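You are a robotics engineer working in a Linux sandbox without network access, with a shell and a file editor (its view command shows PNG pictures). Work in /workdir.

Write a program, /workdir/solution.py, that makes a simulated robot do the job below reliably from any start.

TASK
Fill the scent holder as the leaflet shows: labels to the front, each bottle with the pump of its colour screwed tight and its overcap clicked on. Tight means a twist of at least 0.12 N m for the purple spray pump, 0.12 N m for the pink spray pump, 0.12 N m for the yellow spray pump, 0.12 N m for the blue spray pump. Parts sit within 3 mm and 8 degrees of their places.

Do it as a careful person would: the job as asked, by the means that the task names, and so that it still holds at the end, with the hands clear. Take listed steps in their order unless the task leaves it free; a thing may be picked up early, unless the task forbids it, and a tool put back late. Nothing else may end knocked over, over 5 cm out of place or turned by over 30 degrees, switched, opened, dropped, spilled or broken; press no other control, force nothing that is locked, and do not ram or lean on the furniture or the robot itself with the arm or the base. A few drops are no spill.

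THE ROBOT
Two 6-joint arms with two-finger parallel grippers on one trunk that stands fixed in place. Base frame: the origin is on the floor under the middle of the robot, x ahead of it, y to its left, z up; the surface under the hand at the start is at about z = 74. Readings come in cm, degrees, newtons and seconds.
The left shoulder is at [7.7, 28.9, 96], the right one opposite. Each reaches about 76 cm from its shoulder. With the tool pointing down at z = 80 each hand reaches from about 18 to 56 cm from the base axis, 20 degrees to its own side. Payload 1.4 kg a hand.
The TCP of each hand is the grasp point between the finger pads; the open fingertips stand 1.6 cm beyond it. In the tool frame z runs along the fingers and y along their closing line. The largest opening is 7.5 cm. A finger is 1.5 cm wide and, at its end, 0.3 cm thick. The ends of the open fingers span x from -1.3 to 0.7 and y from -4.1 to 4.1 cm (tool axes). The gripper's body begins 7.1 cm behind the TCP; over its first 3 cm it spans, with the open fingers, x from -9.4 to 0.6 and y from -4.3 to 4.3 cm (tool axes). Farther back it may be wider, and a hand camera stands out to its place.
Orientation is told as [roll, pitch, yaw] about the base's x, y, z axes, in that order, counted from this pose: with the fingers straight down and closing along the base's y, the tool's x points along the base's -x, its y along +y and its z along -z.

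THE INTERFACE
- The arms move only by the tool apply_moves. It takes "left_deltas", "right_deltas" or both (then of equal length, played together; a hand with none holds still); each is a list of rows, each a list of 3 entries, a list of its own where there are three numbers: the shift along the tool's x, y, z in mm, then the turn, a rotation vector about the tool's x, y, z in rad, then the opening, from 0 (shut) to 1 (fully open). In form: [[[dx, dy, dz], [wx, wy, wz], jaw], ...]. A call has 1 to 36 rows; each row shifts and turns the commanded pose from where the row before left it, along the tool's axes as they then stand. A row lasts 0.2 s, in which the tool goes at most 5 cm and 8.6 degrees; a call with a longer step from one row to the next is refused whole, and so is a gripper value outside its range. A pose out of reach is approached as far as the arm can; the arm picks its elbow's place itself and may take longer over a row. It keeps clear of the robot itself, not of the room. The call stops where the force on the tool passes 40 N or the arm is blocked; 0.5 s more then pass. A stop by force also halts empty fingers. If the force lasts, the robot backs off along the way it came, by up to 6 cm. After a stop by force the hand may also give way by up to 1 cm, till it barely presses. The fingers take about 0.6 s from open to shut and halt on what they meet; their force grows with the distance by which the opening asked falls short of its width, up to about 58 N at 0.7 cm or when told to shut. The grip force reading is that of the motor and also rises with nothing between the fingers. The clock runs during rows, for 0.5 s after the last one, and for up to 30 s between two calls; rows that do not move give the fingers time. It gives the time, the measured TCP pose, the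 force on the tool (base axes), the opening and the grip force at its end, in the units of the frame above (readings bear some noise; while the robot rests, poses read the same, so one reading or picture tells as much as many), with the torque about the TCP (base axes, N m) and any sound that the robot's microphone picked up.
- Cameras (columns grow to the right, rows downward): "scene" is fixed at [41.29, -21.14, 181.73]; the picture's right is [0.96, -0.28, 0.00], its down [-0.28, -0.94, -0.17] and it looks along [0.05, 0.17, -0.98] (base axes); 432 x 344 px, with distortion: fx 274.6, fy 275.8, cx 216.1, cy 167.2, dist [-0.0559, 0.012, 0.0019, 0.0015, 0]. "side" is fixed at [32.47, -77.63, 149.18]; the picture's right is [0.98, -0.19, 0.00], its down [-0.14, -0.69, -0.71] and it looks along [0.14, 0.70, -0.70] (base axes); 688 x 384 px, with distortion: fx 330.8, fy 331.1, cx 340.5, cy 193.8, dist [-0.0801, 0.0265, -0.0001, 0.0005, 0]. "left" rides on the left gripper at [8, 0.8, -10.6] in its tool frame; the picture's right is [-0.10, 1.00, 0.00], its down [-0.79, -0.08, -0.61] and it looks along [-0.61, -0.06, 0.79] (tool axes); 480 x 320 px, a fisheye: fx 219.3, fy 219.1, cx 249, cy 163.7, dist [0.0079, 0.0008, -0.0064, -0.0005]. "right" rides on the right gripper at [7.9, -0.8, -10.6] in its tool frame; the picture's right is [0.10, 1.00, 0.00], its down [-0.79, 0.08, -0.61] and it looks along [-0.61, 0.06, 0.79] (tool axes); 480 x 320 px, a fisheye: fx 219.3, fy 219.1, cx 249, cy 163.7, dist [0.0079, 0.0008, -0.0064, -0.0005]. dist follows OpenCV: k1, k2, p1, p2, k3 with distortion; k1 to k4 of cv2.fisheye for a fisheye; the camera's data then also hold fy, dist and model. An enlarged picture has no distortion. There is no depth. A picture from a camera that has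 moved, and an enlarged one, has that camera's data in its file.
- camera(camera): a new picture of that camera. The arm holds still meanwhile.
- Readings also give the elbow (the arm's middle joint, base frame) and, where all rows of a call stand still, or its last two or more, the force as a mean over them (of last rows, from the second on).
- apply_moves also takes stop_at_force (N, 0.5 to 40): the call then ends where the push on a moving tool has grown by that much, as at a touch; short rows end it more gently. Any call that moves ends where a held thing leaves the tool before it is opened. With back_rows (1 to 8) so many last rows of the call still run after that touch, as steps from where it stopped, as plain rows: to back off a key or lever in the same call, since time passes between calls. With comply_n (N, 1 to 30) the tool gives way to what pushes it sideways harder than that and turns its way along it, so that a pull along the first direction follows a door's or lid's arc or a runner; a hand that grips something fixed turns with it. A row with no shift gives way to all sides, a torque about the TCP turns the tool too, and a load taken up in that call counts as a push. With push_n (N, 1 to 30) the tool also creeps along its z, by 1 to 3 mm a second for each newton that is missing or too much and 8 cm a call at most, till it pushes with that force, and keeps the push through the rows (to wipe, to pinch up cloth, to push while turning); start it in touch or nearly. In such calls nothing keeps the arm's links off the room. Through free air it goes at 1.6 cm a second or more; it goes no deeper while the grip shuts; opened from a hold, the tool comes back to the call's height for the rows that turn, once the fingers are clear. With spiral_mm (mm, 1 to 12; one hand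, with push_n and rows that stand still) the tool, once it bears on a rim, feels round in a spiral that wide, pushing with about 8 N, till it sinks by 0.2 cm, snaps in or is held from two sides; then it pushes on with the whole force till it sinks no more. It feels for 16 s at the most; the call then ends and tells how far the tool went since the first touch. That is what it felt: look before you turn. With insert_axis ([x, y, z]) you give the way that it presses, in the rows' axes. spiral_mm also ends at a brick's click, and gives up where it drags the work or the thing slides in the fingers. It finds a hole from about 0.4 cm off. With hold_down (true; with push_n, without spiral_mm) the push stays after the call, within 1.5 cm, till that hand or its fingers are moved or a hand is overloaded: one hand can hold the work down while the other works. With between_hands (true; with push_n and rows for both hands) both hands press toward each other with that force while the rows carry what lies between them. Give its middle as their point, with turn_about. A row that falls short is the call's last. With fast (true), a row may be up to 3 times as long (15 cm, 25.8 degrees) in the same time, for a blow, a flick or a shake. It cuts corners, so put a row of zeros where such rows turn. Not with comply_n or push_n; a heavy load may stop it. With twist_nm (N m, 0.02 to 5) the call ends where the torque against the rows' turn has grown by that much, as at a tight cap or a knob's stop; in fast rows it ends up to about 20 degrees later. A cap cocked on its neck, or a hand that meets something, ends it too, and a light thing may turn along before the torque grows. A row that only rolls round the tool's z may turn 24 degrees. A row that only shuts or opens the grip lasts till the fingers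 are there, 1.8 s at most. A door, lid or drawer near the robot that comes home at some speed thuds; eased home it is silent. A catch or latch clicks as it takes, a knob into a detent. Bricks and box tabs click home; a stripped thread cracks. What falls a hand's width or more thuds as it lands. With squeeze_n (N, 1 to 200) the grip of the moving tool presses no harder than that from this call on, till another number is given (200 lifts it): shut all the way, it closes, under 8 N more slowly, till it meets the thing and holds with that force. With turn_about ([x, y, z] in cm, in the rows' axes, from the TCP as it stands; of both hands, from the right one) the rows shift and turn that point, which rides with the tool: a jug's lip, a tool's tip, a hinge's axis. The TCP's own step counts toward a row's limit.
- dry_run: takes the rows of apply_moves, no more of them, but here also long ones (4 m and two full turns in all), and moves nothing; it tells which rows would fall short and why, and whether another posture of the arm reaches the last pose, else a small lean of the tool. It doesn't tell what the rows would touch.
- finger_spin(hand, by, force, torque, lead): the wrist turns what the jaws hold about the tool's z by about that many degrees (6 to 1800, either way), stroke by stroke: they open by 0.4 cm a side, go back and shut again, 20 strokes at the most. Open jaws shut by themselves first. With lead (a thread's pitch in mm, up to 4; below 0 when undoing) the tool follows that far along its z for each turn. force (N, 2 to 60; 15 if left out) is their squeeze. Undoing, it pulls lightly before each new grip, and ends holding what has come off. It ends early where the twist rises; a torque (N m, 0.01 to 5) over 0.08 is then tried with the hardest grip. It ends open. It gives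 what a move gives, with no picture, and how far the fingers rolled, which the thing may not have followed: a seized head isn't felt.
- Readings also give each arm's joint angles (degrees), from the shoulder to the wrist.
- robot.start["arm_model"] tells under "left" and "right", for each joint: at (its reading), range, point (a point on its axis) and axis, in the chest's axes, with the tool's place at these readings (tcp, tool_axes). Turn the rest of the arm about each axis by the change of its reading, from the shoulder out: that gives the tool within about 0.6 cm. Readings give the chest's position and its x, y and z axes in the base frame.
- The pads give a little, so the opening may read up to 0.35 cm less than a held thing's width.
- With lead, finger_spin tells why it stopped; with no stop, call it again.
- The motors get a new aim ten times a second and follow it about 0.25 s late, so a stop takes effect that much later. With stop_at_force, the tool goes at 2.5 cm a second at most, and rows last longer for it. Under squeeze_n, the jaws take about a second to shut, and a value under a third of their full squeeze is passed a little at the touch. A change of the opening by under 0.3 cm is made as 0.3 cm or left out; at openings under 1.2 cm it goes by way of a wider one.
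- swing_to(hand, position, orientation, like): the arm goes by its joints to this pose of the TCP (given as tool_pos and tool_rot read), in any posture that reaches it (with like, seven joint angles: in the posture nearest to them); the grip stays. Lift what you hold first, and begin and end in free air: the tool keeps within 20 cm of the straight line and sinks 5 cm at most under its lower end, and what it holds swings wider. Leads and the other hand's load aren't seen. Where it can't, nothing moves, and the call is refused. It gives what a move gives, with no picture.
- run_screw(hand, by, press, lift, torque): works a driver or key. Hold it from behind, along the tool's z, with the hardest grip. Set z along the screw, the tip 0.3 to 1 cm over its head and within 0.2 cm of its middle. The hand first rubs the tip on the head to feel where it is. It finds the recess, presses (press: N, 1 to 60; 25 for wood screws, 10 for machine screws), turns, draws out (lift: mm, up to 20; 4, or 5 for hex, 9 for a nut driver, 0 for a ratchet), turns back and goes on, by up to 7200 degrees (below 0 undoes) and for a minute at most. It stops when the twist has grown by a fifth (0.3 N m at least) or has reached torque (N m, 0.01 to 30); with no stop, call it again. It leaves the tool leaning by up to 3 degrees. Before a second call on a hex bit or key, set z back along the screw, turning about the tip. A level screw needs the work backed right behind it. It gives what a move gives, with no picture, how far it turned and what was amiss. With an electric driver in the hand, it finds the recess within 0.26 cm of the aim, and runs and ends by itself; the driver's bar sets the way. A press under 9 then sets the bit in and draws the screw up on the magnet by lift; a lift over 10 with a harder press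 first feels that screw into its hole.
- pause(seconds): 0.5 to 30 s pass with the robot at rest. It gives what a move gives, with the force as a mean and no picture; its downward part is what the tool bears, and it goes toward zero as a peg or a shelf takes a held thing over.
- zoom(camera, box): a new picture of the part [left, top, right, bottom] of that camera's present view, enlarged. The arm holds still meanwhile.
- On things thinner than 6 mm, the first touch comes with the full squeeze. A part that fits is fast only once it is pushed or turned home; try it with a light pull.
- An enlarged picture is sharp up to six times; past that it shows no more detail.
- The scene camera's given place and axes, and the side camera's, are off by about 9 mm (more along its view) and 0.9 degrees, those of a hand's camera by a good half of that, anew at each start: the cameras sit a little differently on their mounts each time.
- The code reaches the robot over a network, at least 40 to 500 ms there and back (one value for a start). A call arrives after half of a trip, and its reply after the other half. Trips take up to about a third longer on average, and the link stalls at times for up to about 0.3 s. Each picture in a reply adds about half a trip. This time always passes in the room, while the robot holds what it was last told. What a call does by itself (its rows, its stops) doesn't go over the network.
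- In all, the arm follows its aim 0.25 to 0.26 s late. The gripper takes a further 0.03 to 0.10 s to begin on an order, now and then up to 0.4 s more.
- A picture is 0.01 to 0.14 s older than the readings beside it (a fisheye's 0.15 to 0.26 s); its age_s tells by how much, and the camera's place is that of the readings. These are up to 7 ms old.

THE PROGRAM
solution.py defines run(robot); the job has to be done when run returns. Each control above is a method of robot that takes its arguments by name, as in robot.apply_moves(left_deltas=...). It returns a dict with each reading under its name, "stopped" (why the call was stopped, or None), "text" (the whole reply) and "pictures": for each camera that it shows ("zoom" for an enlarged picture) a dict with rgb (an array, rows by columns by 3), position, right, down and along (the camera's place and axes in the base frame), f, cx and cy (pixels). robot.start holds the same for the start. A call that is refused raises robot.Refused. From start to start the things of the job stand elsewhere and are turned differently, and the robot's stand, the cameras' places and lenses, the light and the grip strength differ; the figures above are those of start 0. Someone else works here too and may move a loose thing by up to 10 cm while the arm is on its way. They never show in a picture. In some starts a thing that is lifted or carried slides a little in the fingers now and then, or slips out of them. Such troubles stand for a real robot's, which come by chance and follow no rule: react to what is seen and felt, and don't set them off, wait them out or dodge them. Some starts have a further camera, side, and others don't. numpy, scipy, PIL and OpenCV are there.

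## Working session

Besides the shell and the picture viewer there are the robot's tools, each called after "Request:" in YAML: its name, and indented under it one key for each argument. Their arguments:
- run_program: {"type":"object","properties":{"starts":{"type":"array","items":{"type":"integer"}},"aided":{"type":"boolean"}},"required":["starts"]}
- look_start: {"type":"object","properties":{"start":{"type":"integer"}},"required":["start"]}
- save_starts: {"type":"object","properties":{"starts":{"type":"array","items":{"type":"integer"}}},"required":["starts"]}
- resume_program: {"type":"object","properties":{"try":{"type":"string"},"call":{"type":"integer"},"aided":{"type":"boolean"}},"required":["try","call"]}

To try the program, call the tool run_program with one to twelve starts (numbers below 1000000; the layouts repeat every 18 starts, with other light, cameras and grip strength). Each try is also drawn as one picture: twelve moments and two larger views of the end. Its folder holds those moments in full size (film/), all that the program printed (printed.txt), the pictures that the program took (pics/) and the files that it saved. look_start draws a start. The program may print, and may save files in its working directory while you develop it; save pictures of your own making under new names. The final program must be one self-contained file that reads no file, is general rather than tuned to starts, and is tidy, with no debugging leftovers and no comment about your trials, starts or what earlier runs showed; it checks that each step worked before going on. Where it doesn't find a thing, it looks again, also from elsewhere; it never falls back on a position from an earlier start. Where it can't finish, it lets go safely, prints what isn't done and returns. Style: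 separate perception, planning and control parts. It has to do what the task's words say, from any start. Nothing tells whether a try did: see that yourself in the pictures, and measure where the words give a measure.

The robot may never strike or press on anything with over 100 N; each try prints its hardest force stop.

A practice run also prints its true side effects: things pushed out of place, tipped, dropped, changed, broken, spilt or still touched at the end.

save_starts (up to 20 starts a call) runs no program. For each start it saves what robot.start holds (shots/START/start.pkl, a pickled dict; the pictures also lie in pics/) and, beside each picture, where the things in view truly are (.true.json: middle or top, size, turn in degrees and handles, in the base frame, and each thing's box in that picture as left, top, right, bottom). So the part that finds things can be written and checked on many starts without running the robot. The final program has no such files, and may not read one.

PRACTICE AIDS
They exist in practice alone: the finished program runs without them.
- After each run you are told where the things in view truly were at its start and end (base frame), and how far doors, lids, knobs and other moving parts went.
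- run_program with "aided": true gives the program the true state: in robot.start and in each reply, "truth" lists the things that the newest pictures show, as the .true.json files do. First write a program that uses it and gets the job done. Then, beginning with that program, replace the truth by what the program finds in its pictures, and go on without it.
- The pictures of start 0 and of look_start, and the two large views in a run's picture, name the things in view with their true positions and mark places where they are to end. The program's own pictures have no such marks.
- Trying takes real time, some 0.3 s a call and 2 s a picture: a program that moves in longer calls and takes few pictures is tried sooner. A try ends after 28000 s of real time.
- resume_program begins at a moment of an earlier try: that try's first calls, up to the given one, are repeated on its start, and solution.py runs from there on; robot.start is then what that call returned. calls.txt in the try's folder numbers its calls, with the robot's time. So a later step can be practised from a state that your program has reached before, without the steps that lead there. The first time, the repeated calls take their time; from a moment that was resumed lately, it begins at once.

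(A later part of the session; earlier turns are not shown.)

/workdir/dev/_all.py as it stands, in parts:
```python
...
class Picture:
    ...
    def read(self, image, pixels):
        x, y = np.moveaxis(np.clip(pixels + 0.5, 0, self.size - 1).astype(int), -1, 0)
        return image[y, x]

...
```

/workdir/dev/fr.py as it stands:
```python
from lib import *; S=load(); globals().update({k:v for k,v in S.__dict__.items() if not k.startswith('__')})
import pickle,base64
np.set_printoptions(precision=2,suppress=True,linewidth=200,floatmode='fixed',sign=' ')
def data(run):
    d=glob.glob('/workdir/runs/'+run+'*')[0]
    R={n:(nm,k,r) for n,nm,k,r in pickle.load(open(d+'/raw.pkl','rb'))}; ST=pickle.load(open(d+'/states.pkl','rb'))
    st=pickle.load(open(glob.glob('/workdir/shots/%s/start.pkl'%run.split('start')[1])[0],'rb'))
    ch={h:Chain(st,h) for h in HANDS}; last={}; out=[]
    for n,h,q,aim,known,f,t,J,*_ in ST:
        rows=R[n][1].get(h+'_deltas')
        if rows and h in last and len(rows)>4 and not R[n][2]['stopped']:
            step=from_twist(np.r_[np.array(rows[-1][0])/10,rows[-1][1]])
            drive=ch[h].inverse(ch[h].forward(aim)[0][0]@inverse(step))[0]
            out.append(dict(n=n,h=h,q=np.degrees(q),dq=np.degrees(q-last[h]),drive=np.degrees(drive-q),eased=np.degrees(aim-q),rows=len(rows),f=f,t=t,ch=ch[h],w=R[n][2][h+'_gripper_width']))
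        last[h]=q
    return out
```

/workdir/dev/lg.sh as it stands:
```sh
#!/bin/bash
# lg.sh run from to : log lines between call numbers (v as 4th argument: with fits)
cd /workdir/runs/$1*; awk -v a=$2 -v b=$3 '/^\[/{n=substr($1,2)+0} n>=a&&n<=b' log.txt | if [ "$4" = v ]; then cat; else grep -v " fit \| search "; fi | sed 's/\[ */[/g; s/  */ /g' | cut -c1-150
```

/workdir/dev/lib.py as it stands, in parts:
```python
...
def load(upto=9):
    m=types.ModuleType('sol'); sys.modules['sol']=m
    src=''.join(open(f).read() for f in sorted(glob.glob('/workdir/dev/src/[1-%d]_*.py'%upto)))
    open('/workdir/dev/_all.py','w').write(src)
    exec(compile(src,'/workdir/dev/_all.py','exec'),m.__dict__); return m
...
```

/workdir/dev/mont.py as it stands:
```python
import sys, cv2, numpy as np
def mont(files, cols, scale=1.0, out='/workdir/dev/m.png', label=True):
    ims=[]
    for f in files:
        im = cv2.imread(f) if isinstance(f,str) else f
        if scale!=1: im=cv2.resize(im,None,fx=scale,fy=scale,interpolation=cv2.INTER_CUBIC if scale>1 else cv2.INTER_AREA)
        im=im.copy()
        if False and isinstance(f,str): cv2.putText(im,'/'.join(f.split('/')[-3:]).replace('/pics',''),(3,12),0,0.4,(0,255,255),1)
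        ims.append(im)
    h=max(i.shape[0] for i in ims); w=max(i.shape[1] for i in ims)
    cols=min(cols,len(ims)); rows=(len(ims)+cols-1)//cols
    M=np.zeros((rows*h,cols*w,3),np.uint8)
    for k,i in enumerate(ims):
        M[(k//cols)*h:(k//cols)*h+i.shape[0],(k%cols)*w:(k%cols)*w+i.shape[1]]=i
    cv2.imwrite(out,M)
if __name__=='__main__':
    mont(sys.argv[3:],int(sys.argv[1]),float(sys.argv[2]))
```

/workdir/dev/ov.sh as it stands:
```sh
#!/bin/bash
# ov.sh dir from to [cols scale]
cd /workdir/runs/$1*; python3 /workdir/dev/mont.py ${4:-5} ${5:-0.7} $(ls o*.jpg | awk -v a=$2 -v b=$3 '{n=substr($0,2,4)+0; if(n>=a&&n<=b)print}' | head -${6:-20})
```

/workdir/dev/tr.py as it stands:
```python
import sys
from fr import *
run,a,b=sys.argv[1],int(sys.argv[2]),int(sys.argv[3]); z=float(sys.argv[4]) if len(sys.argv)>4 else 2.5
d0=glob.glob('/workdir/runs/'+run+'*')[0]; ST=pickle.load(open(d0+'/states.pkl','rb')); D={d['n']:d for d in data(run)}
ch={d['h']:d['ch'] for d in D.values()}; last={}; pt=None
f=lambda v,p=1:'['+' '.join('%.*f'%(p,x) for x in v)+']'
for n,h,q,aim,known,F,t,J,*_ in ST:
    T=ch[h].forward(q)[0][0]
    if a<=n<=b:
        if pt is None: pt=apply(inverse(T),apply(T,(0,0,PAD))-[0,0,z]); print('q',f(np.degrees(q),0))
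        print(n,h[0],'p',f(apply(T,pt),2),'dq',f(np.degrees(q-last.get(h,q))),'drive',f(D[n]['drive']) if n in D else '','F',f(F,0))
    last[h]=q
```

View /workdir/dev/m.png

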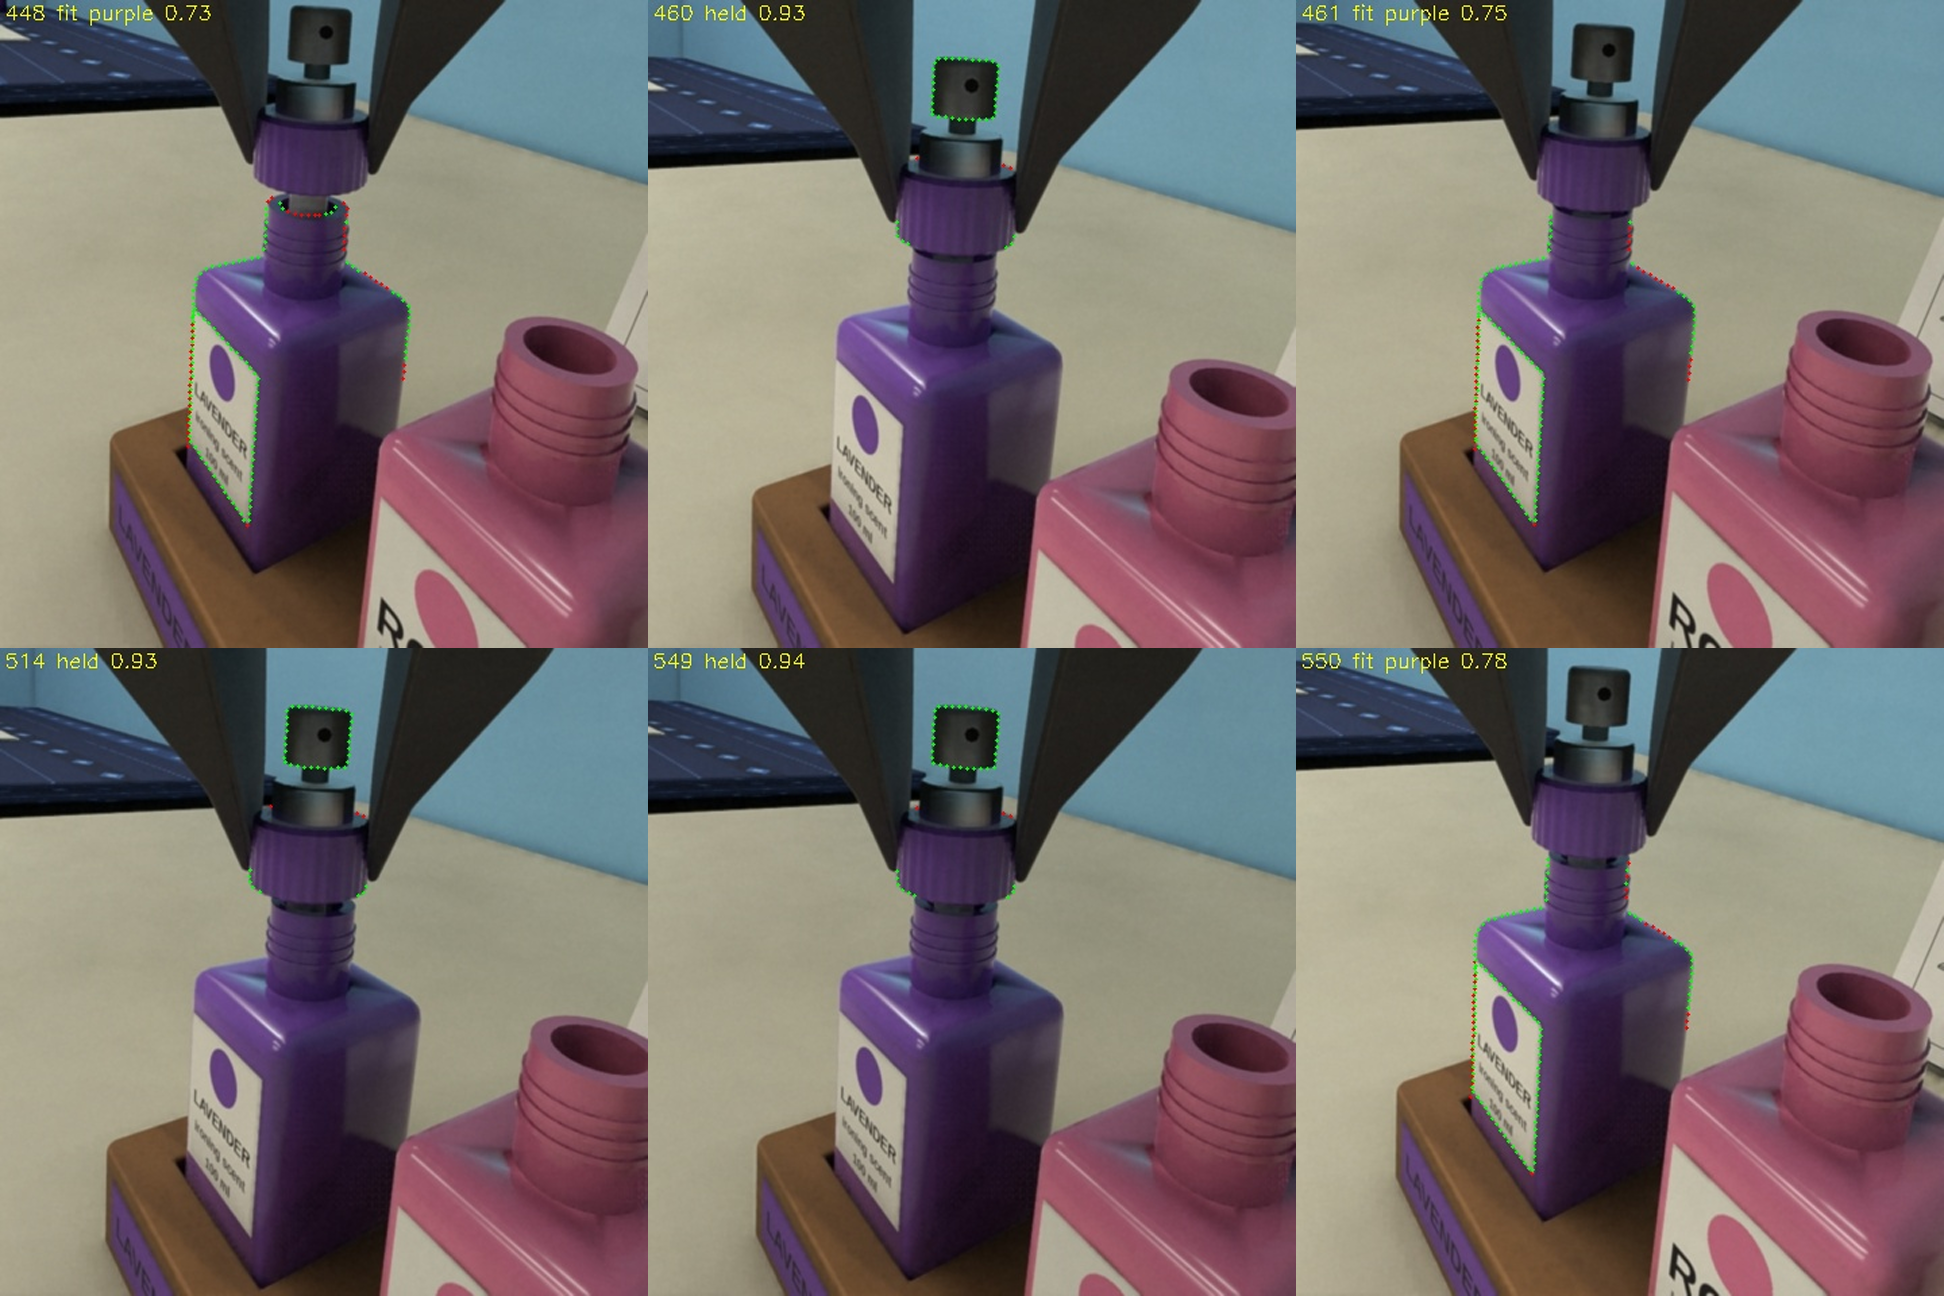

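```bash
cd /workdir/dev; ./lg.sh 038_start10 395 470 v | head -60; cd ../runs/038_start10; python3 ../../dev/mont.py 3 1.35 $(ls o0448* o0461* o0550* o0460* o0514* o0549*)
```

```text
[396 769s] plunge 0.54 [-0.07 -0.25 -0.54] [-7.5 -7.7 2.1] in 8
[397 771s] hoist -0.08 [-0.22 -0.34 -0.08] [5.1 6.5 -1.4] in 1
[400 776s] settle [-0.23 -0.32 0.19] -> [-0.01 -0.06 -0.09] 0.08 in 2
[401 776s] held 1 0.93 [0.02 0.02 -0.02] [-0.18 -0.01 -0. ] xyz [46.66 14.52 84.9 ] yaw 149.5 lean 0.4
[402 776s] fit purple 0.74 xyz [46.59 14.44 74.44] yaw -90.7 lean 0.7
[402 776s] stack 0.00 xyz [46.59 14.44 74.44] yaw -90.7 lean 0.7
[403 779s] line_up [0.01 -0.13 -0.66] -> [-0.06 -0.09 -0.68] 0.03 in 1
[410 791s] plunge 0.63 [0.04 0.03 -0.63] [-4.6 -3.9 3.1] in 7
[411 793s] hoist -0.11 [-0.01 -0.03 -0.11] [5.3 7.6 -0.1] in 1
[412 794s] settle [0.11 0.05 0.12] -> [0.11 0.05 0.12] 0.14 in 0
[413 794s] held 1 0.93 [0.02 0.01 -0.02] [-0.18 -0.02 -0. ] xyz [46.62 14.44 84.61] yaw 149.5 lean 0.3
[414 794s] fit purple 0.75 xyz [46.55 14.43 74.48] yaw -90.7 lean 0.6
[414 794s] stack 0.00 xyz [46.55 14.43 74.48] yaw -90.7 lean 0.6
[416 799s] line_up [0.05 0.05 -0.34] -> [-0.03 -0.06 -0.41] 0.02 in 2
[422 809s] plunge 0.60 [0. -0.07 -0.6 ] [-5.7 -6.8 2.3] in 6
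[424 812s] hoist -0.53 [-0.2 -0.19 -0.53] [4. 6.3 -1.4] in 2
[425 814s] settle [0.05 0.07 -0.31] -> [0.05 0.07 -0.31] 0.20 in 0
[426 814s] held 1 0.95 [0.02 0.02 -0.02] [-0.23 -0.04 -0. ] xyz [46.79 14.63 85.09] yaw 149.6 lean 0.9
[427 814s] fit purple 0.74 xyz [46.63 14.42 74.49] yaw -90.7 lean 0.6
[427 814s] stack 0.00 xyz [46.63 14.42 74.49] yaw -90.7 lean 0.6
[431 822s] line_up [0.14 0.06 -0.8 ] -> [-0.12 -0.15 -1.02] 0.01 in 4
[440 837s] plunge 0.58 [-0.23 -0.36 -0.58] [-3.8 -5.5 3.3] in 9
[442 841s] hoist -0.17 [-0.42 -0.42 -0.17] [2.9 3.6 -2.8] in 2
[446 849s] settle [-0.54 -0.5 0.09] -> [-0.1 -0.04 -0.21] 0.17 in 3
[447 849s] held 1 0.94 [0.02 0.02 -0.02] [-0.18 -0.04 -0. ] xyz [46.69 14.34 85.02] yaw 149.7 lean 0.2
[448 849s] fit purple 0.73 xyz [46.58 14.43 74.45] yaw -90.8 lean 0.7
[448 849s] stack 0.00 xyz [46.58 14.43 74.45] yaw -90.8 lean 0.7
[449 852s] line_up [-0.14 -0.07 -0.75] -> [-0.08 -0.14 -0.75] 0.04 in 1
[455 862s] plunge 0.62 [0.13 -0.02 -0.62] [-4.1 -3.8 2.8] in 6
[458 867s] hoist -0.09 [0.01 -0.1 -0.09] [5. 3.9 -2.1] in 3
[459 868s] settle [0.09 0.07 0.18] -> [0.09 0.07 0.18] 0.16 in 0
[460 868s] held 1 0.93 [0.02 0.02 -0.02] [-0.32 0.03 0.01] xyz [46.63 14.5 84.61] yaw 149.9 lean 0.3
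[461 868s] fit purple 0.75 xyz [46.49 14.49 74.47] yaw -90.7 lean 0.6
[461 868s] stack 0.00 xyz [46.49 14.49 74.47] yaw -90.7 lean 0.6
[464 876s] line_up [-0.02 0.17 -0.29] -> [-0.03 -0.05 -0.39] 0.02 in 3
[470 886s] plunge 0.55 [0.03 -0.27 -0.55] [-6.3 -6.9 3.7] in 6
```

View /workdir/dev/m.png

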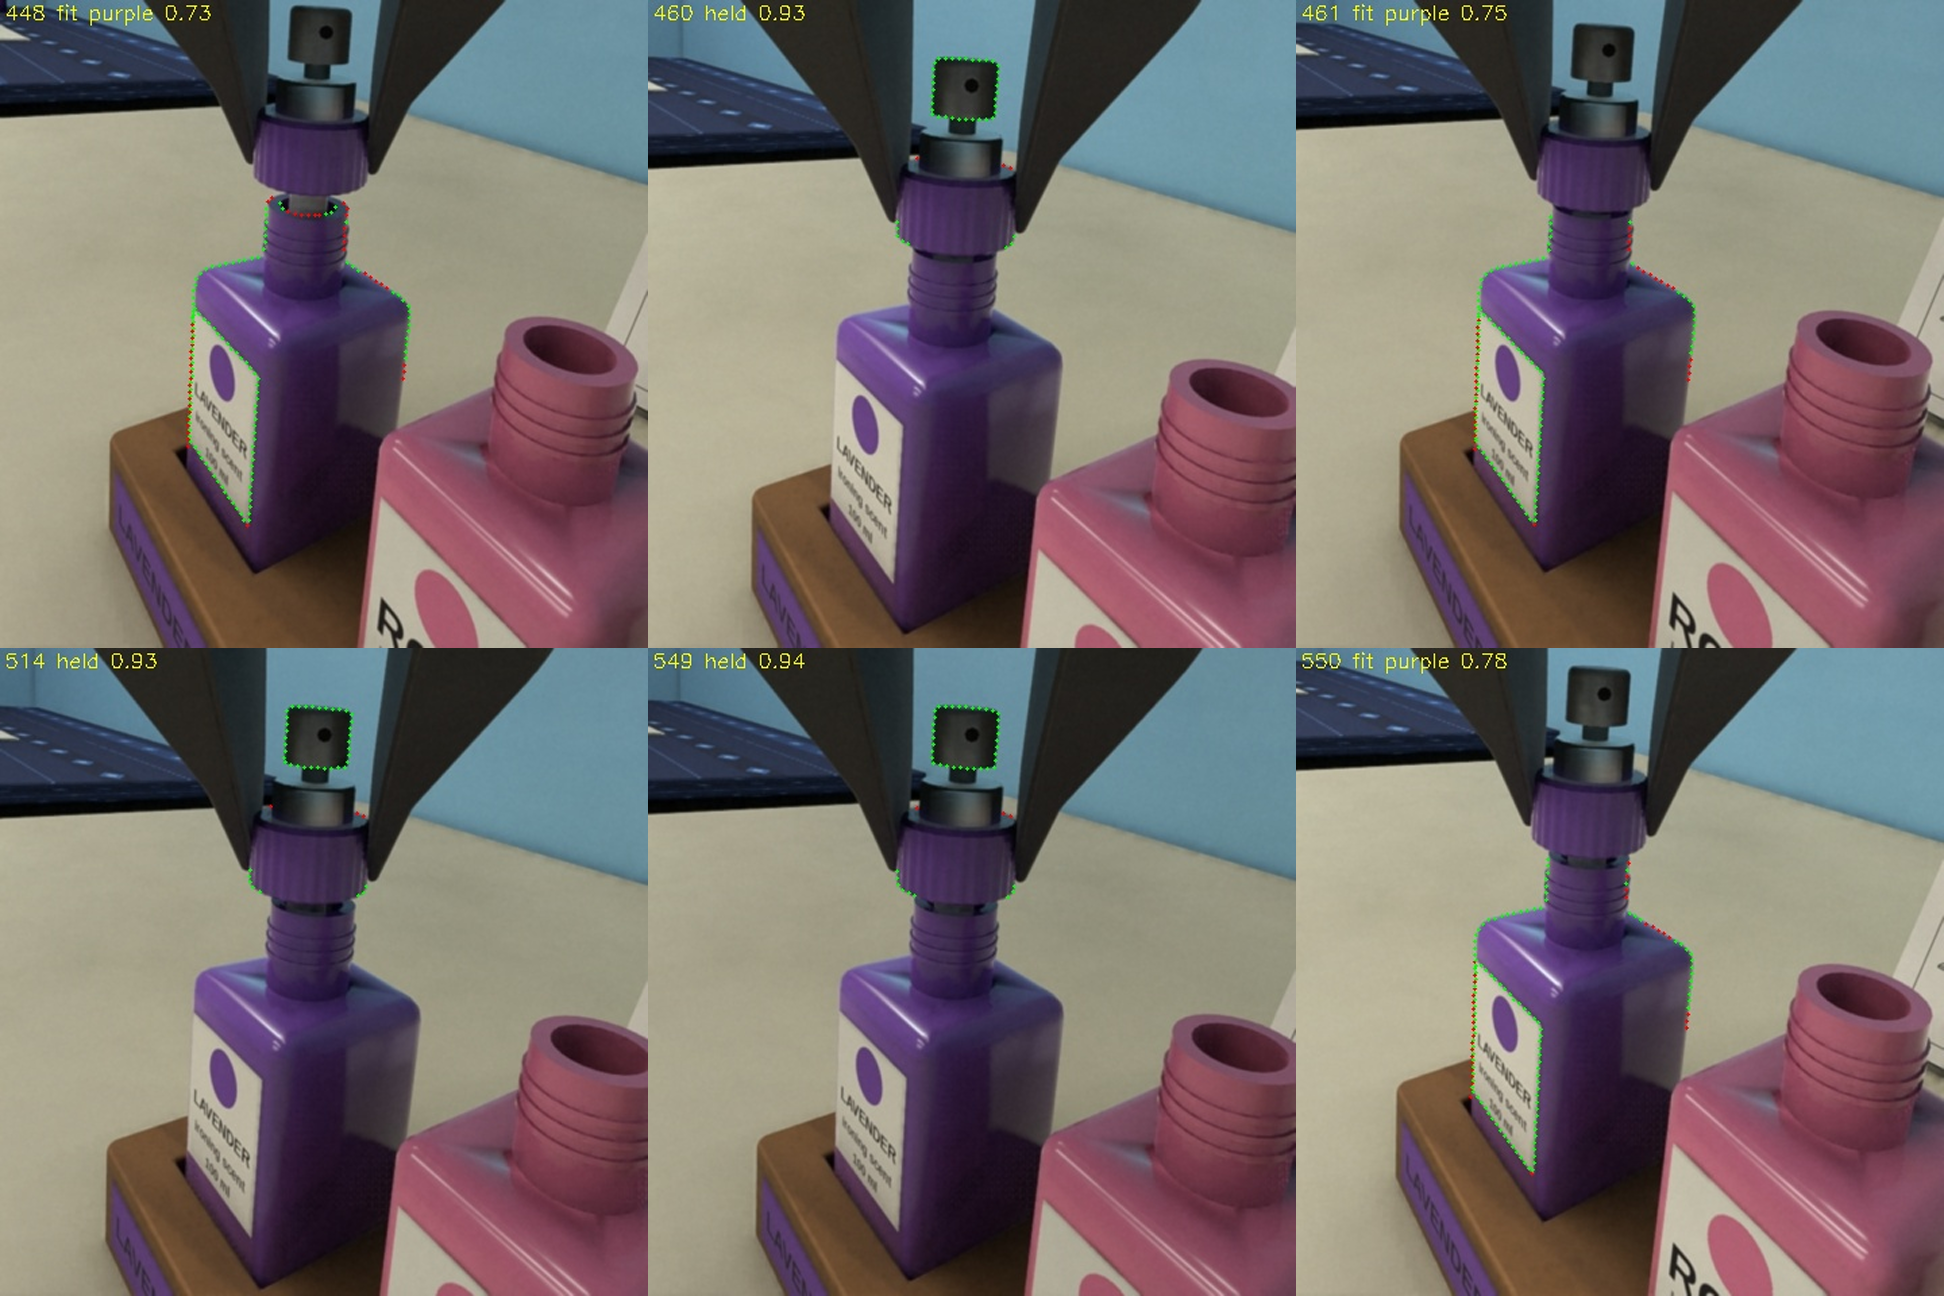

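```bash
cd /workdir/dev; cat > a1.py <<'EOF'
import re,glob,sys
for f in sorted(glob.glob('/workdir/runs/%s*/log.txt'%sys.argv[1]),key=lambda f:int(f.split('start')[1].split('/')[0])):
    L=open(f).read().split('\n'); print(f.split('/')[-2]); cur=None; pl=[]
    for i,l in enumerate(L):
        w=l.split()
        if len(w)<3: continue
        if w[2] in('seat','insert','cover'): cur=' '.join(w[2:])+' '+L[i+1+(('[19.' in L[i+1].replace('[ ','[')) )].split('xyz')[-1]; pl=[]
        if w[2]=='plunge': pl.append(w[3])
        if w[2]=='FED' or 'does not go in' in l and w[2]=='SETBACK':
            if sys.argv[2] in cur and (len(sys.argv)<4 or sys.argv[3] in l or 'SETB' in l): print('  ',w[0],cur,'|',' '.join(pl),'|',' '.join(w[8:])[:30])
            pl=[]
EOF
python3 a1.py 038 insert "0.90 tries"; python3 tr.py 038_start10 448 458
```

```text
038_start1
   [433 insert right purple pump  [48.4  4.9 95.2] head 40 lean 30 | 0.06 | [0.07 0.07]
   [594 insert right pink pump  [48.4 -2.3 95.5] head 35 lean 25 | 0.10 | [0.08 0.06]
   [764 insert right yellow pump  [48.4 -9.2 95.4] head -10 lean 30 | 0.16 | [ 0.1 -0.01]
   [925 insert right blue pump  [ 48.6 -16.5  95.3] head 0 lean 20 | 0.83 0.13 | [0.23 0.01]
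038_start2
   [504 insert right purple pump  [48.8  8.7 95.5] head 44 lean 35 | 0.07 | [0.07 0.07]
   [775 insert right pink pump  [48.9  1.7 95.4] head 34 lean 25 | -0.00 | [0.08 0.06]
   [1099 insert right yellow pump  [48.5 -5.4 95.4] head 4 lean 25 | 0.70 0.05 | [0.23 0.03]
   [1260 insert right blue pump  [ 48.3 -12.5  95.6] head -6 lean 20 | 0.03 | [ 0.1 -0. ]
038_start3
   [809 insert right purple pump  [47.4  4.7 95.3] head 40 lean 29 | 0.03 | [0.07 0.07]
   [960 insert right pink pump  [47.5 -2.4 95.4] head 35 lean 20 | 0.04 | [0.08 0.06]
   [1120 insert right yellow pump  [47.4 -9.4 95.4] head 0 lean 25 | 0.05 | [0.1 0.01]
038_start4
   [353 insert right purple pump  [47.6  9.9 95.4] head 46 lean 36 | 0.05 | [0.07 0.08]
   [528 insert right pink pump  [47.9  3.  95.4] head 36 lean 25 | 0.68 0.03 | [0.18 0.15]
   [758 insert right yellow pump  [47.8 -4.1 95.4] head 1 lean 25 | 0.11 | [0.1 0.01]
   [925 insert right blue pump  [ 48.  -11.3  95.4] head 6 lean 20 | 0.11 | [0.1 0.02]
038_start5
   [415 insert right purple pump  [47.3  9.7 95.3] head 45 lean 35 | 0.75 0.08 | [0.15 0.17]
   [548 insert right pink pump  [47.3  2.5 95.4] head 40 lean 24 | 0.05 | [0.07 0.07]
   [693 insert right yellow pump  [47.3 -4.2 95.3] head -10 lean 30 | 0.09 | [ 0.1 -0.01]
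   [853 insert right blue pump  [ 47.5 -11.6  95.4] head 25 lean 25 | 0.72 0.04 | [0.2 0.11]
038_start6
   [372 insert right purple pump  [47.3  4.7 95.2] head 40 lean 30 | 0.03 | [0.07 0.07]
   [521 insert right pink pump  [47.6 -2.3 95.4] head 35 lean 20 | 0.04 | [0.08 0.06]
   [677 insert right yellow pump  [47.3 -9.5 95.4] head 0 lean 20 | 0.06 | [0.1 0.01]
   [820 insert right blue pump  [ 47.5 -16.7  95.5] head 20 lean 15 | 0.15 | [0.09 0.04]
038_start7
   [498 insert right purple pump  [48.1  9.2 95.2] head 40 lean 35 | 0.78 0.06 | [0.17 0.16]
   [646 insert right pink pump  [48.2  2.1 95.4] head 35 lean 25 | 0.04 | [0.08 0.06]
   [810 insert right yellow pump  [48.3 -4.9 95.4] head 30 lean 20 | 0.08 | [0.08 0.06]
   [959 insert right blue pump  [ 48.5 -12.   95.4] head 25 lean 15 | 0.12 | [0.09 0.05]
038_start8
   [596 insert right pink pump  [46.6  7.  95.4] head 40 lean 30 | 0.04 | [0.07 0.07]
   [772 insert right yellow pump  [46.7 -0.1 95.4] head 35 lean 20 | 0.68 0.05 | [0.18 0.14]
   [934 insert right blue pump  [46.8 -7.2 95.4] head 30 lean 15 | 0.04 | [0.08 0.06]
038_start9
   [415 insert right purple pump  [47.8 14.6 95.3] head 50 lean 40 | 0.05 | [0.06 0.08]
   [559 insert right pink pump  [47.5  7.4 95.4] head 40 lean 30 | 0.02 | [0.07 0.07]
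   [716 insert right yellow pump  [47.4  0.7 95.3] head -10 lean 40 | 0.04 | [ 0.1 -0.01]
   [884 insert right blue pump  [47.4 -6.7 95.4] head 10 lean 25 | 0.07 | [0.1 0.02]
038_start10
   [559 insert right purple pump  [46.4 14.1 95.2] head 50 lean 40 | 0.60 0.54 0.63 0.60 0.58 0.62 0.55 0.67 0.62 0.58 0.66 0.57 | go in ['install', 'carry', 'in
   [638 insert left purple pump  [46.5 14.7 95.6] head -25 lean 15 | 0.04 | [ 0.09 -0.05]
   [1116 insert right yellow pump  [46.4 -0.  95.6] head 35 lean 20 | -0.00 | [0.08 0.06]
   [1399 insert right blue pump  [46.4 -7.2 95.4] head 30 lean 14 | 0.03 | [0.08 0.06]
038_start11
   [390 insert right purple pump  [48.2  4.6 95.4] head 41 lean 30 | 0.04 | [0.07 0.07]
   [552 insert right pink pump  [48.2 -2.4 95.4] head 16 lean 25 | 0.11 | [0.09 0.03]
   [696 insert right yellow pump  [48.3 -9.5 95.4] head 6 lean 25 | 0.07 | [0.1 0.02]
   [862 insert right blue pump  [ 48.3 -16.6  95.3] head -4 lean 25 | 0.81 0.10 | [ 0.23 -0. ]
038_start12
   [550 insert right purple pump  [47.  14.6 95.3] head 45 lean 40 | 0.04 | [0.07 0.08]
   [697 insert right pink pump  [47.1  7.6 95.3] head 40 lean 30 | 0.67 -0.02 | [0.17 0.16]
   [852 insert right yellow pump  [47.   0.7 95.4] head 0 lean 30 | 0.65 0.05 | [0.23 0.02]
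   [1010 insert right blue pump  [47.2 -6.5 95.5] head 0 lean 25 | 0.04 | [0.1 0.01]
q [48 49 65 19 87 -2]
449 r p [46.84 16.45 85.81] dq [-0.0 -0.0 0.0 -0.1 -0.3 0.0] drive [0.0 -0.1 -0.7 0.6 0.4 0.0] F [0 1 -0]
450 r p [46.73 16.41 85.41] dq [0.0 0.3 0.2 -0.1 -0.0 0.0] drive  F [-6 -6 -1]
451 r p [46.67 16.45 85.22] dq [0.1 0.2 -0.0 -0.0 0.0 -0.0] drive  F [-3 -4 1]
452 r p [46.72 16.39 84.85] dq [-0.1 0.4 -0.1 -0.1 -0.0 0.0] drive  F [-6 -7 0]
453 r p [46.75 16.41 84.83] dq [-0.0 0.1 -0.1 -0.0 0.0 -0.0] drive  F [-2 -2 2]
454 r p [46.75 16.44 84.80] dq [0.0 0.0 0.0 -0.1 -0.0 0.0] drive  F [-4 -2 2]
455 r p [46.73 16.46 84.75] dq [0.0 0.1 -0.0 -0.0 -0.0 0.0] drive  F [-4 -4 3]
456 r p [46.80 16.49 85.13] dq [-0.0 -0.3 -0.2 0.2 0.0 -0.0] drive [0.1 -1.7 -0.5 0.3 0.3 0.0] F [2 3 -2]
457 r p [46.76 16.53 85.19] dq [0.1 -0.0 -0.0 0.1 0.0 -0.0] drive  F [2 2 -3]
458 r p [46.84 16.54 85.49] dq [-0.0 -0.3 -0.1 0.0 0.1 0.0] drive  F [5 4 -2]
```

```bash
cd /workdir/dev; ./lg.sh 038_start10 745 835 v | grep -v "settle" | head -80; ./ov.sh 038_start10 752 832 8 0.55 40
```

```text
[747 1445s] held 1 0.94 [0.02 0.01 -0.06] [0.74 -0.79 0.01] xyz [54.35 -17.6 86.83] yaw 96.1 lean 2.0
[747 1445s] insert right pink pump
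[747 1445s] go right xyz [46.9 7.5 95.2] head 35 lean 33
[749 1452s] held 1 0.88 [-0.04 0.04 0.01] [1.17 0.5 0.02] xyz [46.18 7.3 92.17] yaw 54.6 lean 1.5
[750 1452s] fit pink 0.82 xyz [46.48 7.22 74.57] yaw -90.9 lean 0.4
[750 1452s] stack 0.00 xyz [46.48 7.22 74.57] yaw -90.9 lean 0.4
[755 1461s] held 1 0.83 [-0.03 0.05 0.03] [1.33 0.2 0.01] xyz [45.67 6.41 88.47] yaw 54.6 lean 1.1
[756 1461s] fit pink 0.76 xyz [46.87 7.02 74.75] yaw -90.1 lean 0.5
[756 1461s] stack 0.00 xyz [46.87 7.02 74.75] yaw -90.1 lean 0.5
[756 1461s] plunge -2.21 [1.27 0.47 2.21] [6.6 6.2 1.5] in 0
[757 1464s] sink -0.88 [0.12 -0.26 0.88] [0. 2.3 1.6] in 1
[757 1464s] FED pink pump 0.70 tries 0 [0. 0.]
[758 1464s] held 1 0.89 [-0.37 0.2 0.05] [8.36 16.07 -0.04] xyz [46.28 6.75 87.2 ] yaw 55.5 lean 14.5
[759 1464s] fit pink 0.74 xyz [46.78 7.02 74.45] yaw -89.9 lean 0.4
[759 1464s] stack 0.00 xyz [46.78 7.02 74.45] yaw -89.9 lean 0.4
[760 1467s] sink -0.75 [1.13 0.82 0.75] [2. 1.5 -1.4] in 1
[761 1467s] held 1 0.78 [0.03 -0.01 0.13] [-0.32 -0.36 -0.01] xyz [45.71 6.19 84.93] yaw 54.3 lean 1.9
[762 1467s] fit pink 0.31 xyz [47.07 7.47 74.88] yaw -90.5 lean 0.1
[762 1467s] SETBACK the pink bottle is not in its pocket ['sight', 'sight_axis', '<lambda>', 'sight_stack']
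[762 1467s] release right
[765 1475s] TROUBLE pink pump the pink bottle is not in its pocket
[765 1475s] CHECKPOINT rec
[765 1475s] recover pink pump
[766 1476s] withdraw right
[768 1481s] find pink pump
[768 1481s] go right xyz [19. -50. 97.] head -58 lean 0
[779 1492s] fit pink 0.48 xyz [34.54 -11.25 75.35] yaw 75.7 lean 90.0
[779 1492s] fit pink 0.83 xyz [33.67 -12.54 75.35] yaw 70.0 lean 90.0
[779 1492s] fit pink 0.35 xyz [44.82 15.59 75.35] yaw -10.0 lean 90.0
[779 1492s] fit pink 0.45 xyz [44.76 14.58 75.35] yaw 16.2 lean 90.0
[779 1492s] fit pink 0.39 xyz [44.41 14.65 75.35] yaw -29.8 lean 90.0
[779 1492s] SURVEY ['pink pump'] missing []
[779 1492s] spot pink pump [34.15 -11.65 75.35]
[779 1492s] go right xyz [30.2 -13.1 90.4] head 33 lean 10
[781 1506s] search pink 0.00 None
[781 1506s] search pink 0.65 xyz [33.74 -12.2 75.43] yaw 65.2 lean 90.0
[781 1506s] fit pink 0.59 xyz [33.66 -12.26 75.55] yaw 98.6 lean 89.1
[781 1506s] fit pink 0.56 xyz [33.74 -12.19 75.48] yaw 103.4 lean 79.4
[781 1506s] fit pink 0.84 xyz [34.08 -11.99 75.09] yaw -79.1 lean 107.0
[781 1506s] fit pink 0.91 xyz [34.03 -12.05 75.1 ] yaw 169.3 lean 95.3
[781 1506s] fit pink 0.59 xyz [33.77 -12.19 75.4 ] yaw -18.9 lean 86.7
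[781 1506s] inspect pink pump
[781 1506s] go right xyz [29.8 -14.2 85.4] head 32 lean 20
[783 1509s] search pink 0.72 xyz [34.37 -11.95 75.25] yaw -79.4 lean 107.1
[783 1509s] fit pink 0.75 xyz [34.26 -11.88 75.24] yaw -81.1 lean 106.7
[783 1509s] PLAN pink pump xyz [34.26 -11.88 75.24] yaw -126.6 lean 106.7 right xyz [34.9 -11. 75.8] head 53 lean 3 xyz [31.61 11.32 75.65] yaw 60.0 l
[783 1509s] pick right pink pump xyz [-0.8 0. 0.9] head -0 lean 110
[783 1509s] go right xyz [34.9 -11. 80.8] head 53 lean 3
[785 1514s] search pink 0.78 xyz [33.72 -11.99 75.24] yaw -117.9 lean 106.5
[785 1514s] fit pink 0.67 xyz [33.72 -11.99 75.2 ] yaw -118.3 lean 106.3
[788 1517s] search pink 0.78 xyz [33.74 -11.97 75.45] yaw -117.7 lean 107.2
[788 1517s] fit pink 0.68 xyz [33.72 -12.03 75.53] yaw -117.5 lean 107.8
[802 1542s] search pink 0.77 xyz [33.77 -12.18 75.55] yaw -114.1 lean 106.2
[802 1542s] fit pink 0.66 xyz [33.76 -12.19 75.57] yaw -113.0 lean 105.9
[809 1558s] SETBACK the fingers miss the pink pump ['work', 'install', 'carry', 'pick']
[809 1558s] TROUBLE pink pump the fingers miss the pink pump
[809 1558s] CHECKPOINT rec
[809 1558s] recover pink pump
[811 1561s] withdraw right
[818 1575s] find pink pump
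[818 1575s] go right xyz [19. -50. 97.] head -58 lean 0
[829 1586s] MOVED yellow cap xyz [39.79 -9.63 74. ] yaw -0.5 lean 0.0 -> xyz [35.75 -12.39 75.23] yaw 128.2 lean 90.0
[829 1586s] fit pink 0.25 xyz [44.75 15.53 75.35] yaw -161.4 lean 90.0
[829 1586s] fit pink 0.47 xyz [34.45 -11.19 75.35] yaw 59.8 lean 90.0
[829 1586s] fit pink 0.43 xyz [44.87 14.8 75.35] yaw -144.1 lean 90.0
[829 1586s] fit pink 0.83 xyz [33.65 -12.52 75.35] yaw 73.8 lean 90.0
[829 1586s] fit pink 0.29 xyz [44.47 15.23 75.35] yaw -179.0 lean 90.0
[829 1586s] SURVEY ['pink pump'] missing []
[829 1586s] spot pink pump [34.17 -11.65 75.35]
[829 1586s] go right xyz [30.2 -13.1 90.4] head 33 lean 10
[831 1600s] search pink 0.00 None
[831 1600s] search pink 0.63 xyz [34.61 -10.8 75.32] yaw -110.1 lean 90.0
[831 1600s] fit pink 0.55 xyz [34.65 -10.81 75.24] yaw -92.9 lean 88.3
[831 1600s] fit pink 0.37 xyz [34.49 -10.82 76.01] yaw 91.0 lean 107.2
[831 1600s] fit pink 0.63 xyz [34.77 -10.94 74.89] yaw -85.2 lean 71.4
[831 1600s] fit pink 0.54 xyz [34.66 -10.87 75.26] yaw 174.6 lean 84.4
[831 1600s] fit pink 0.50 xyz [34.7 -10.78 75.18] yaw -23.7 lean 88.7
[831 1600s] inspect pink pump
[831 1600s] go right xyz [31.2 -11. 85.5] head 35 lean 20
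[833 1603s] search pink 0.67 xyz [34.59 -10.76 75.33] yaw -119.8 lean 89.3
```

View /workdir/dev/m.png

```text
read_image /workdir/dev/m.png failed: ret.returncode=1, ret.stderr=b'convert: the picture is 5704x2272 pixels; each side may be at most 4096\n'
```

```bash
cd /workdir/dev; ./lg.sh 038_start10 747 758 ; python3 tr.py 038_start10 742 762; cat tr.py; python3 - <<'EOF'
import pickle,numpy as np
R=pickle.load(open('/workdir/runs/038_start10/raw.pkl','rb'))
for n,name,k,r in R:
    if 748<=n<=757 and name=='apply_moves':
        rows=k['right_deltas']; print(n,len(rows),np.round(np.sum([x[0] for x in rows],0),1),np.round(np.degrees(np.sum([x[1] for x in rows],0)),1),r['right_joint angles'],r['right_tool_pos'],r['right_wrist_force'],r['text'].split('\n')[0][:150])
EOF
```

```text
[747 1445s] held 1 0.94 [0.02 0.01 -0.06] [0.74 -0.79 0.01] xyz [54.35 -17.6 86.83] yaw 96.1 lean 2.0
[747 1445s] insert right pink pump
[747 1445s] go right xyz [46.9 7.5 95.2] head 35 lean 33
[749 1452s] held 1 0.88 [-0.04 0.04 0.01] [1.17 0.5 0.02] xyz [46.18 7.3 92.17] yaw 54.6 lean 1.5
[750 1452s] stack 0.00 xyz [46.48 7.22 74.57] yaw -90.9 lean 0.4
[754 1461s] settle [0.23 -0.15 -0.49] -> [0.87 0.73 3.25] 2.26 in 4
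[755 1461s] held 1 0.83 [-0.03 0.05 0.03] [1.33 0.2 0.01] xyz [45.67 6.41 88.47] yaw 54.6 lean 1.1
[756 1461s] stack 0.00 xyz [46.87 7.02 74.75] yaw -90.1 lean 0.5
[756 1461s] plunge -2.21 [1.27 0.47 2.21] [6.6 6.2 1.5] in 0
[757 1464s] sink -0.88 [0.12 -0.26 0.88] [0. 2.3 1.6] in 1
[757 1464s] FED pink pump 0.70 tries 0 [0. 0.]
[758 1464s] held 1 0.89 [-0.37 0.2 0.05] [8.36 16.07 -0.04] xyz [46.28 6.75 87.2 ] yaw 55.5 lean 14.5
q [9 46 76 37 58 -63]
742 r p [56.49 -15.75 80.65] dq [0.1 -0.1 0.3 -0.2 -0.6 0.1] drive  F [-1 -2 7]
743 r p [56.63 -15.73 81.00] dq [-0.0 -1.5 2.4 -2.5 -0.1 -0.2] drive [0.9 0.1 -7.3 8.6 4.0 -1.0] F [6 -0 1]
744 r p [56.18 -15.82 82.24] dq [-0.1 -2.0 0.5 1.3 -0.1 0.5] drive [0.8 1.0 -10.7 11.3 2.1 -0.2] F [-2 1 -2]
745 r p [55.96 -15.81 83.48] dq [0.0 -0.2 -2.9 4.4 -0.2 -0.6] drive [1.1 3.4 -11.3 11.1 2.3 -0.7] F [-0 0 -1]
746 r p [56.15 -15.83 86.50] dq [-0.1 -2.0 -3.4 4.5 -0.1 -0.0] drive [1.2 5.2 -12.0 11.1 2.4 0.4] F [-1 -0 0]
748 r p [47.20 10.18 92.48] dq [36.0 -1.3 -7.6 -10.1 37.9 70.9] drive [0.3 8.1 -12.9 10.1 0.7 0.4] F [0 0 1]
751 r p [46.52 9.73 88.58] dq [-0.3 0.2 7.8 -6.5 -1.3 0.0] drive [-0.4 4.5 -12.0 10.0 -0.3 0.1] F [6 6 0]
752 r p [46.64 9.28 88.30] dq [-0.3 -0.6 1.7 -1.3 0.3 -0.1] drive [-0.5 4.0 -11.1 9.1 1.4 -0.8] F [6 6 0]
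753 r p [46.64 9.21 88.57] dq [-0.0 -0.8 1.0 -0.8 0.1 0.1] drive [-0.2 3.6 -11.4 9.4 0.8 -0.6] F [6 7 0]
754 r p [46.65 9.24 88.69] dq [0.0 -0.2 0.2 -0.2 -0.0 0.0] drive [-0.2 3.8 -11.2 9.3 0.8 -0.5] F [7 6 2]
757 r p [47.66 9.81 87.67] dq [-0.4 1.3 1.3 -4.7 -0.4 -0.4] drive [-0.7 5.4 -9.2 8.7 -0.1 -1.0] F [0 2 2]
760 r p [46.99 9.09 85.91] dq [1.7 -7.2 24.6 -29.2 4.5 -1.6] drive [0.2 -0.4 -5.9 7.5 0.8 -0.8] F [2 2 -1]
import sys
from fr import *
run,a,b=sys.argv[1],int(sys.argv[2]),int(sys.argv[3]); z=float(sys.argv[4]) if len(sys.argv)>4 else 2.5
d0=glob.glob('/workdir/runs/'+run+'*')[0]; ST=pickle.load(open(d0+'/states.pkl','rb')); D={d['n']:d for d in data(run)}
ch={d['h']:d['ch'] for d in D.values()}; last={}; pt=None
f=lambda v,p=1:'['+' '.join('%.*f'%(p,x) for x in v)+']'
for n,h,q,aim,known,F,t,J,*_ in ST:
    T=ch[h].forward(q)[0][0]
    if a<=n<=b:
        if pt is None: pt=apply(inverse(T),apply(T,(0,0,PAD))-[0,0,z]); print('q',f(np.degrees(q),0))
        print(n,h[0],'p',f(apply(T,pt),2),'dq',f(np.degrees(q-last.get(h,q))),'drive',f(D[n]['drive']) if n in D else '','F',f(F,0))
    last[h]=q
748 25 [-157.4  197.2   52.2] [21.5  1.4 35.7] [45.1, 39.2, 0.0, 64.6, 34.3, 95.5, 7.6] [46.73, 9.45, 95.62] [0.3, 0.3, 0.9] clock: 1451.9
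751 5 [11.1 -2.7  9. ] [-1.  -1.5  0.6] [44.8, 39.4, 0.0, 72.4, 27.8, 94.2, 7.6] [46.16, 9.02, 91.73] [6.5, 5.9, 0.5] clock: 1455.2
752 5 [ 3.  -6.5  0.5] [ 1.  -0.6 -0.4] [44.5, 38.8, 0.0, 74.1, 26.5, 94.5, 7.5] [46.25, 8.57, 91.46] [6.3, 5.6, 0.5] clock: 1457.2
753 5 [-1.  -0.1 -2.2] [-0.  -0.4  0.1] [44.5, 38.0, 0.0, 75.1, 25.7, 94.6, 7.6] [46.22, 8.48, 91.72] [5.8, 7.0, 0.3] clock: 1459.0
754 5 [-0.9  0.1 -1.4] [-0.  -0.3  0.1] [44.5, 37.8, 0.0, 75.3, 25.5, 94.6, 7.6] [46.23, 8.5, 91.83] [6.6, 6.2, 1.5] clock: 1460.9
757 5 [21.2 -3.5 31.8] [-0.3  0.9 -0.2] [44.1, 39.1, 0.0, 76.6, 20.8, 94.2, 7.2] [47.16, 9.0, 90.78] [0.0, 2.3, 1.6] clock: 1464.1
```

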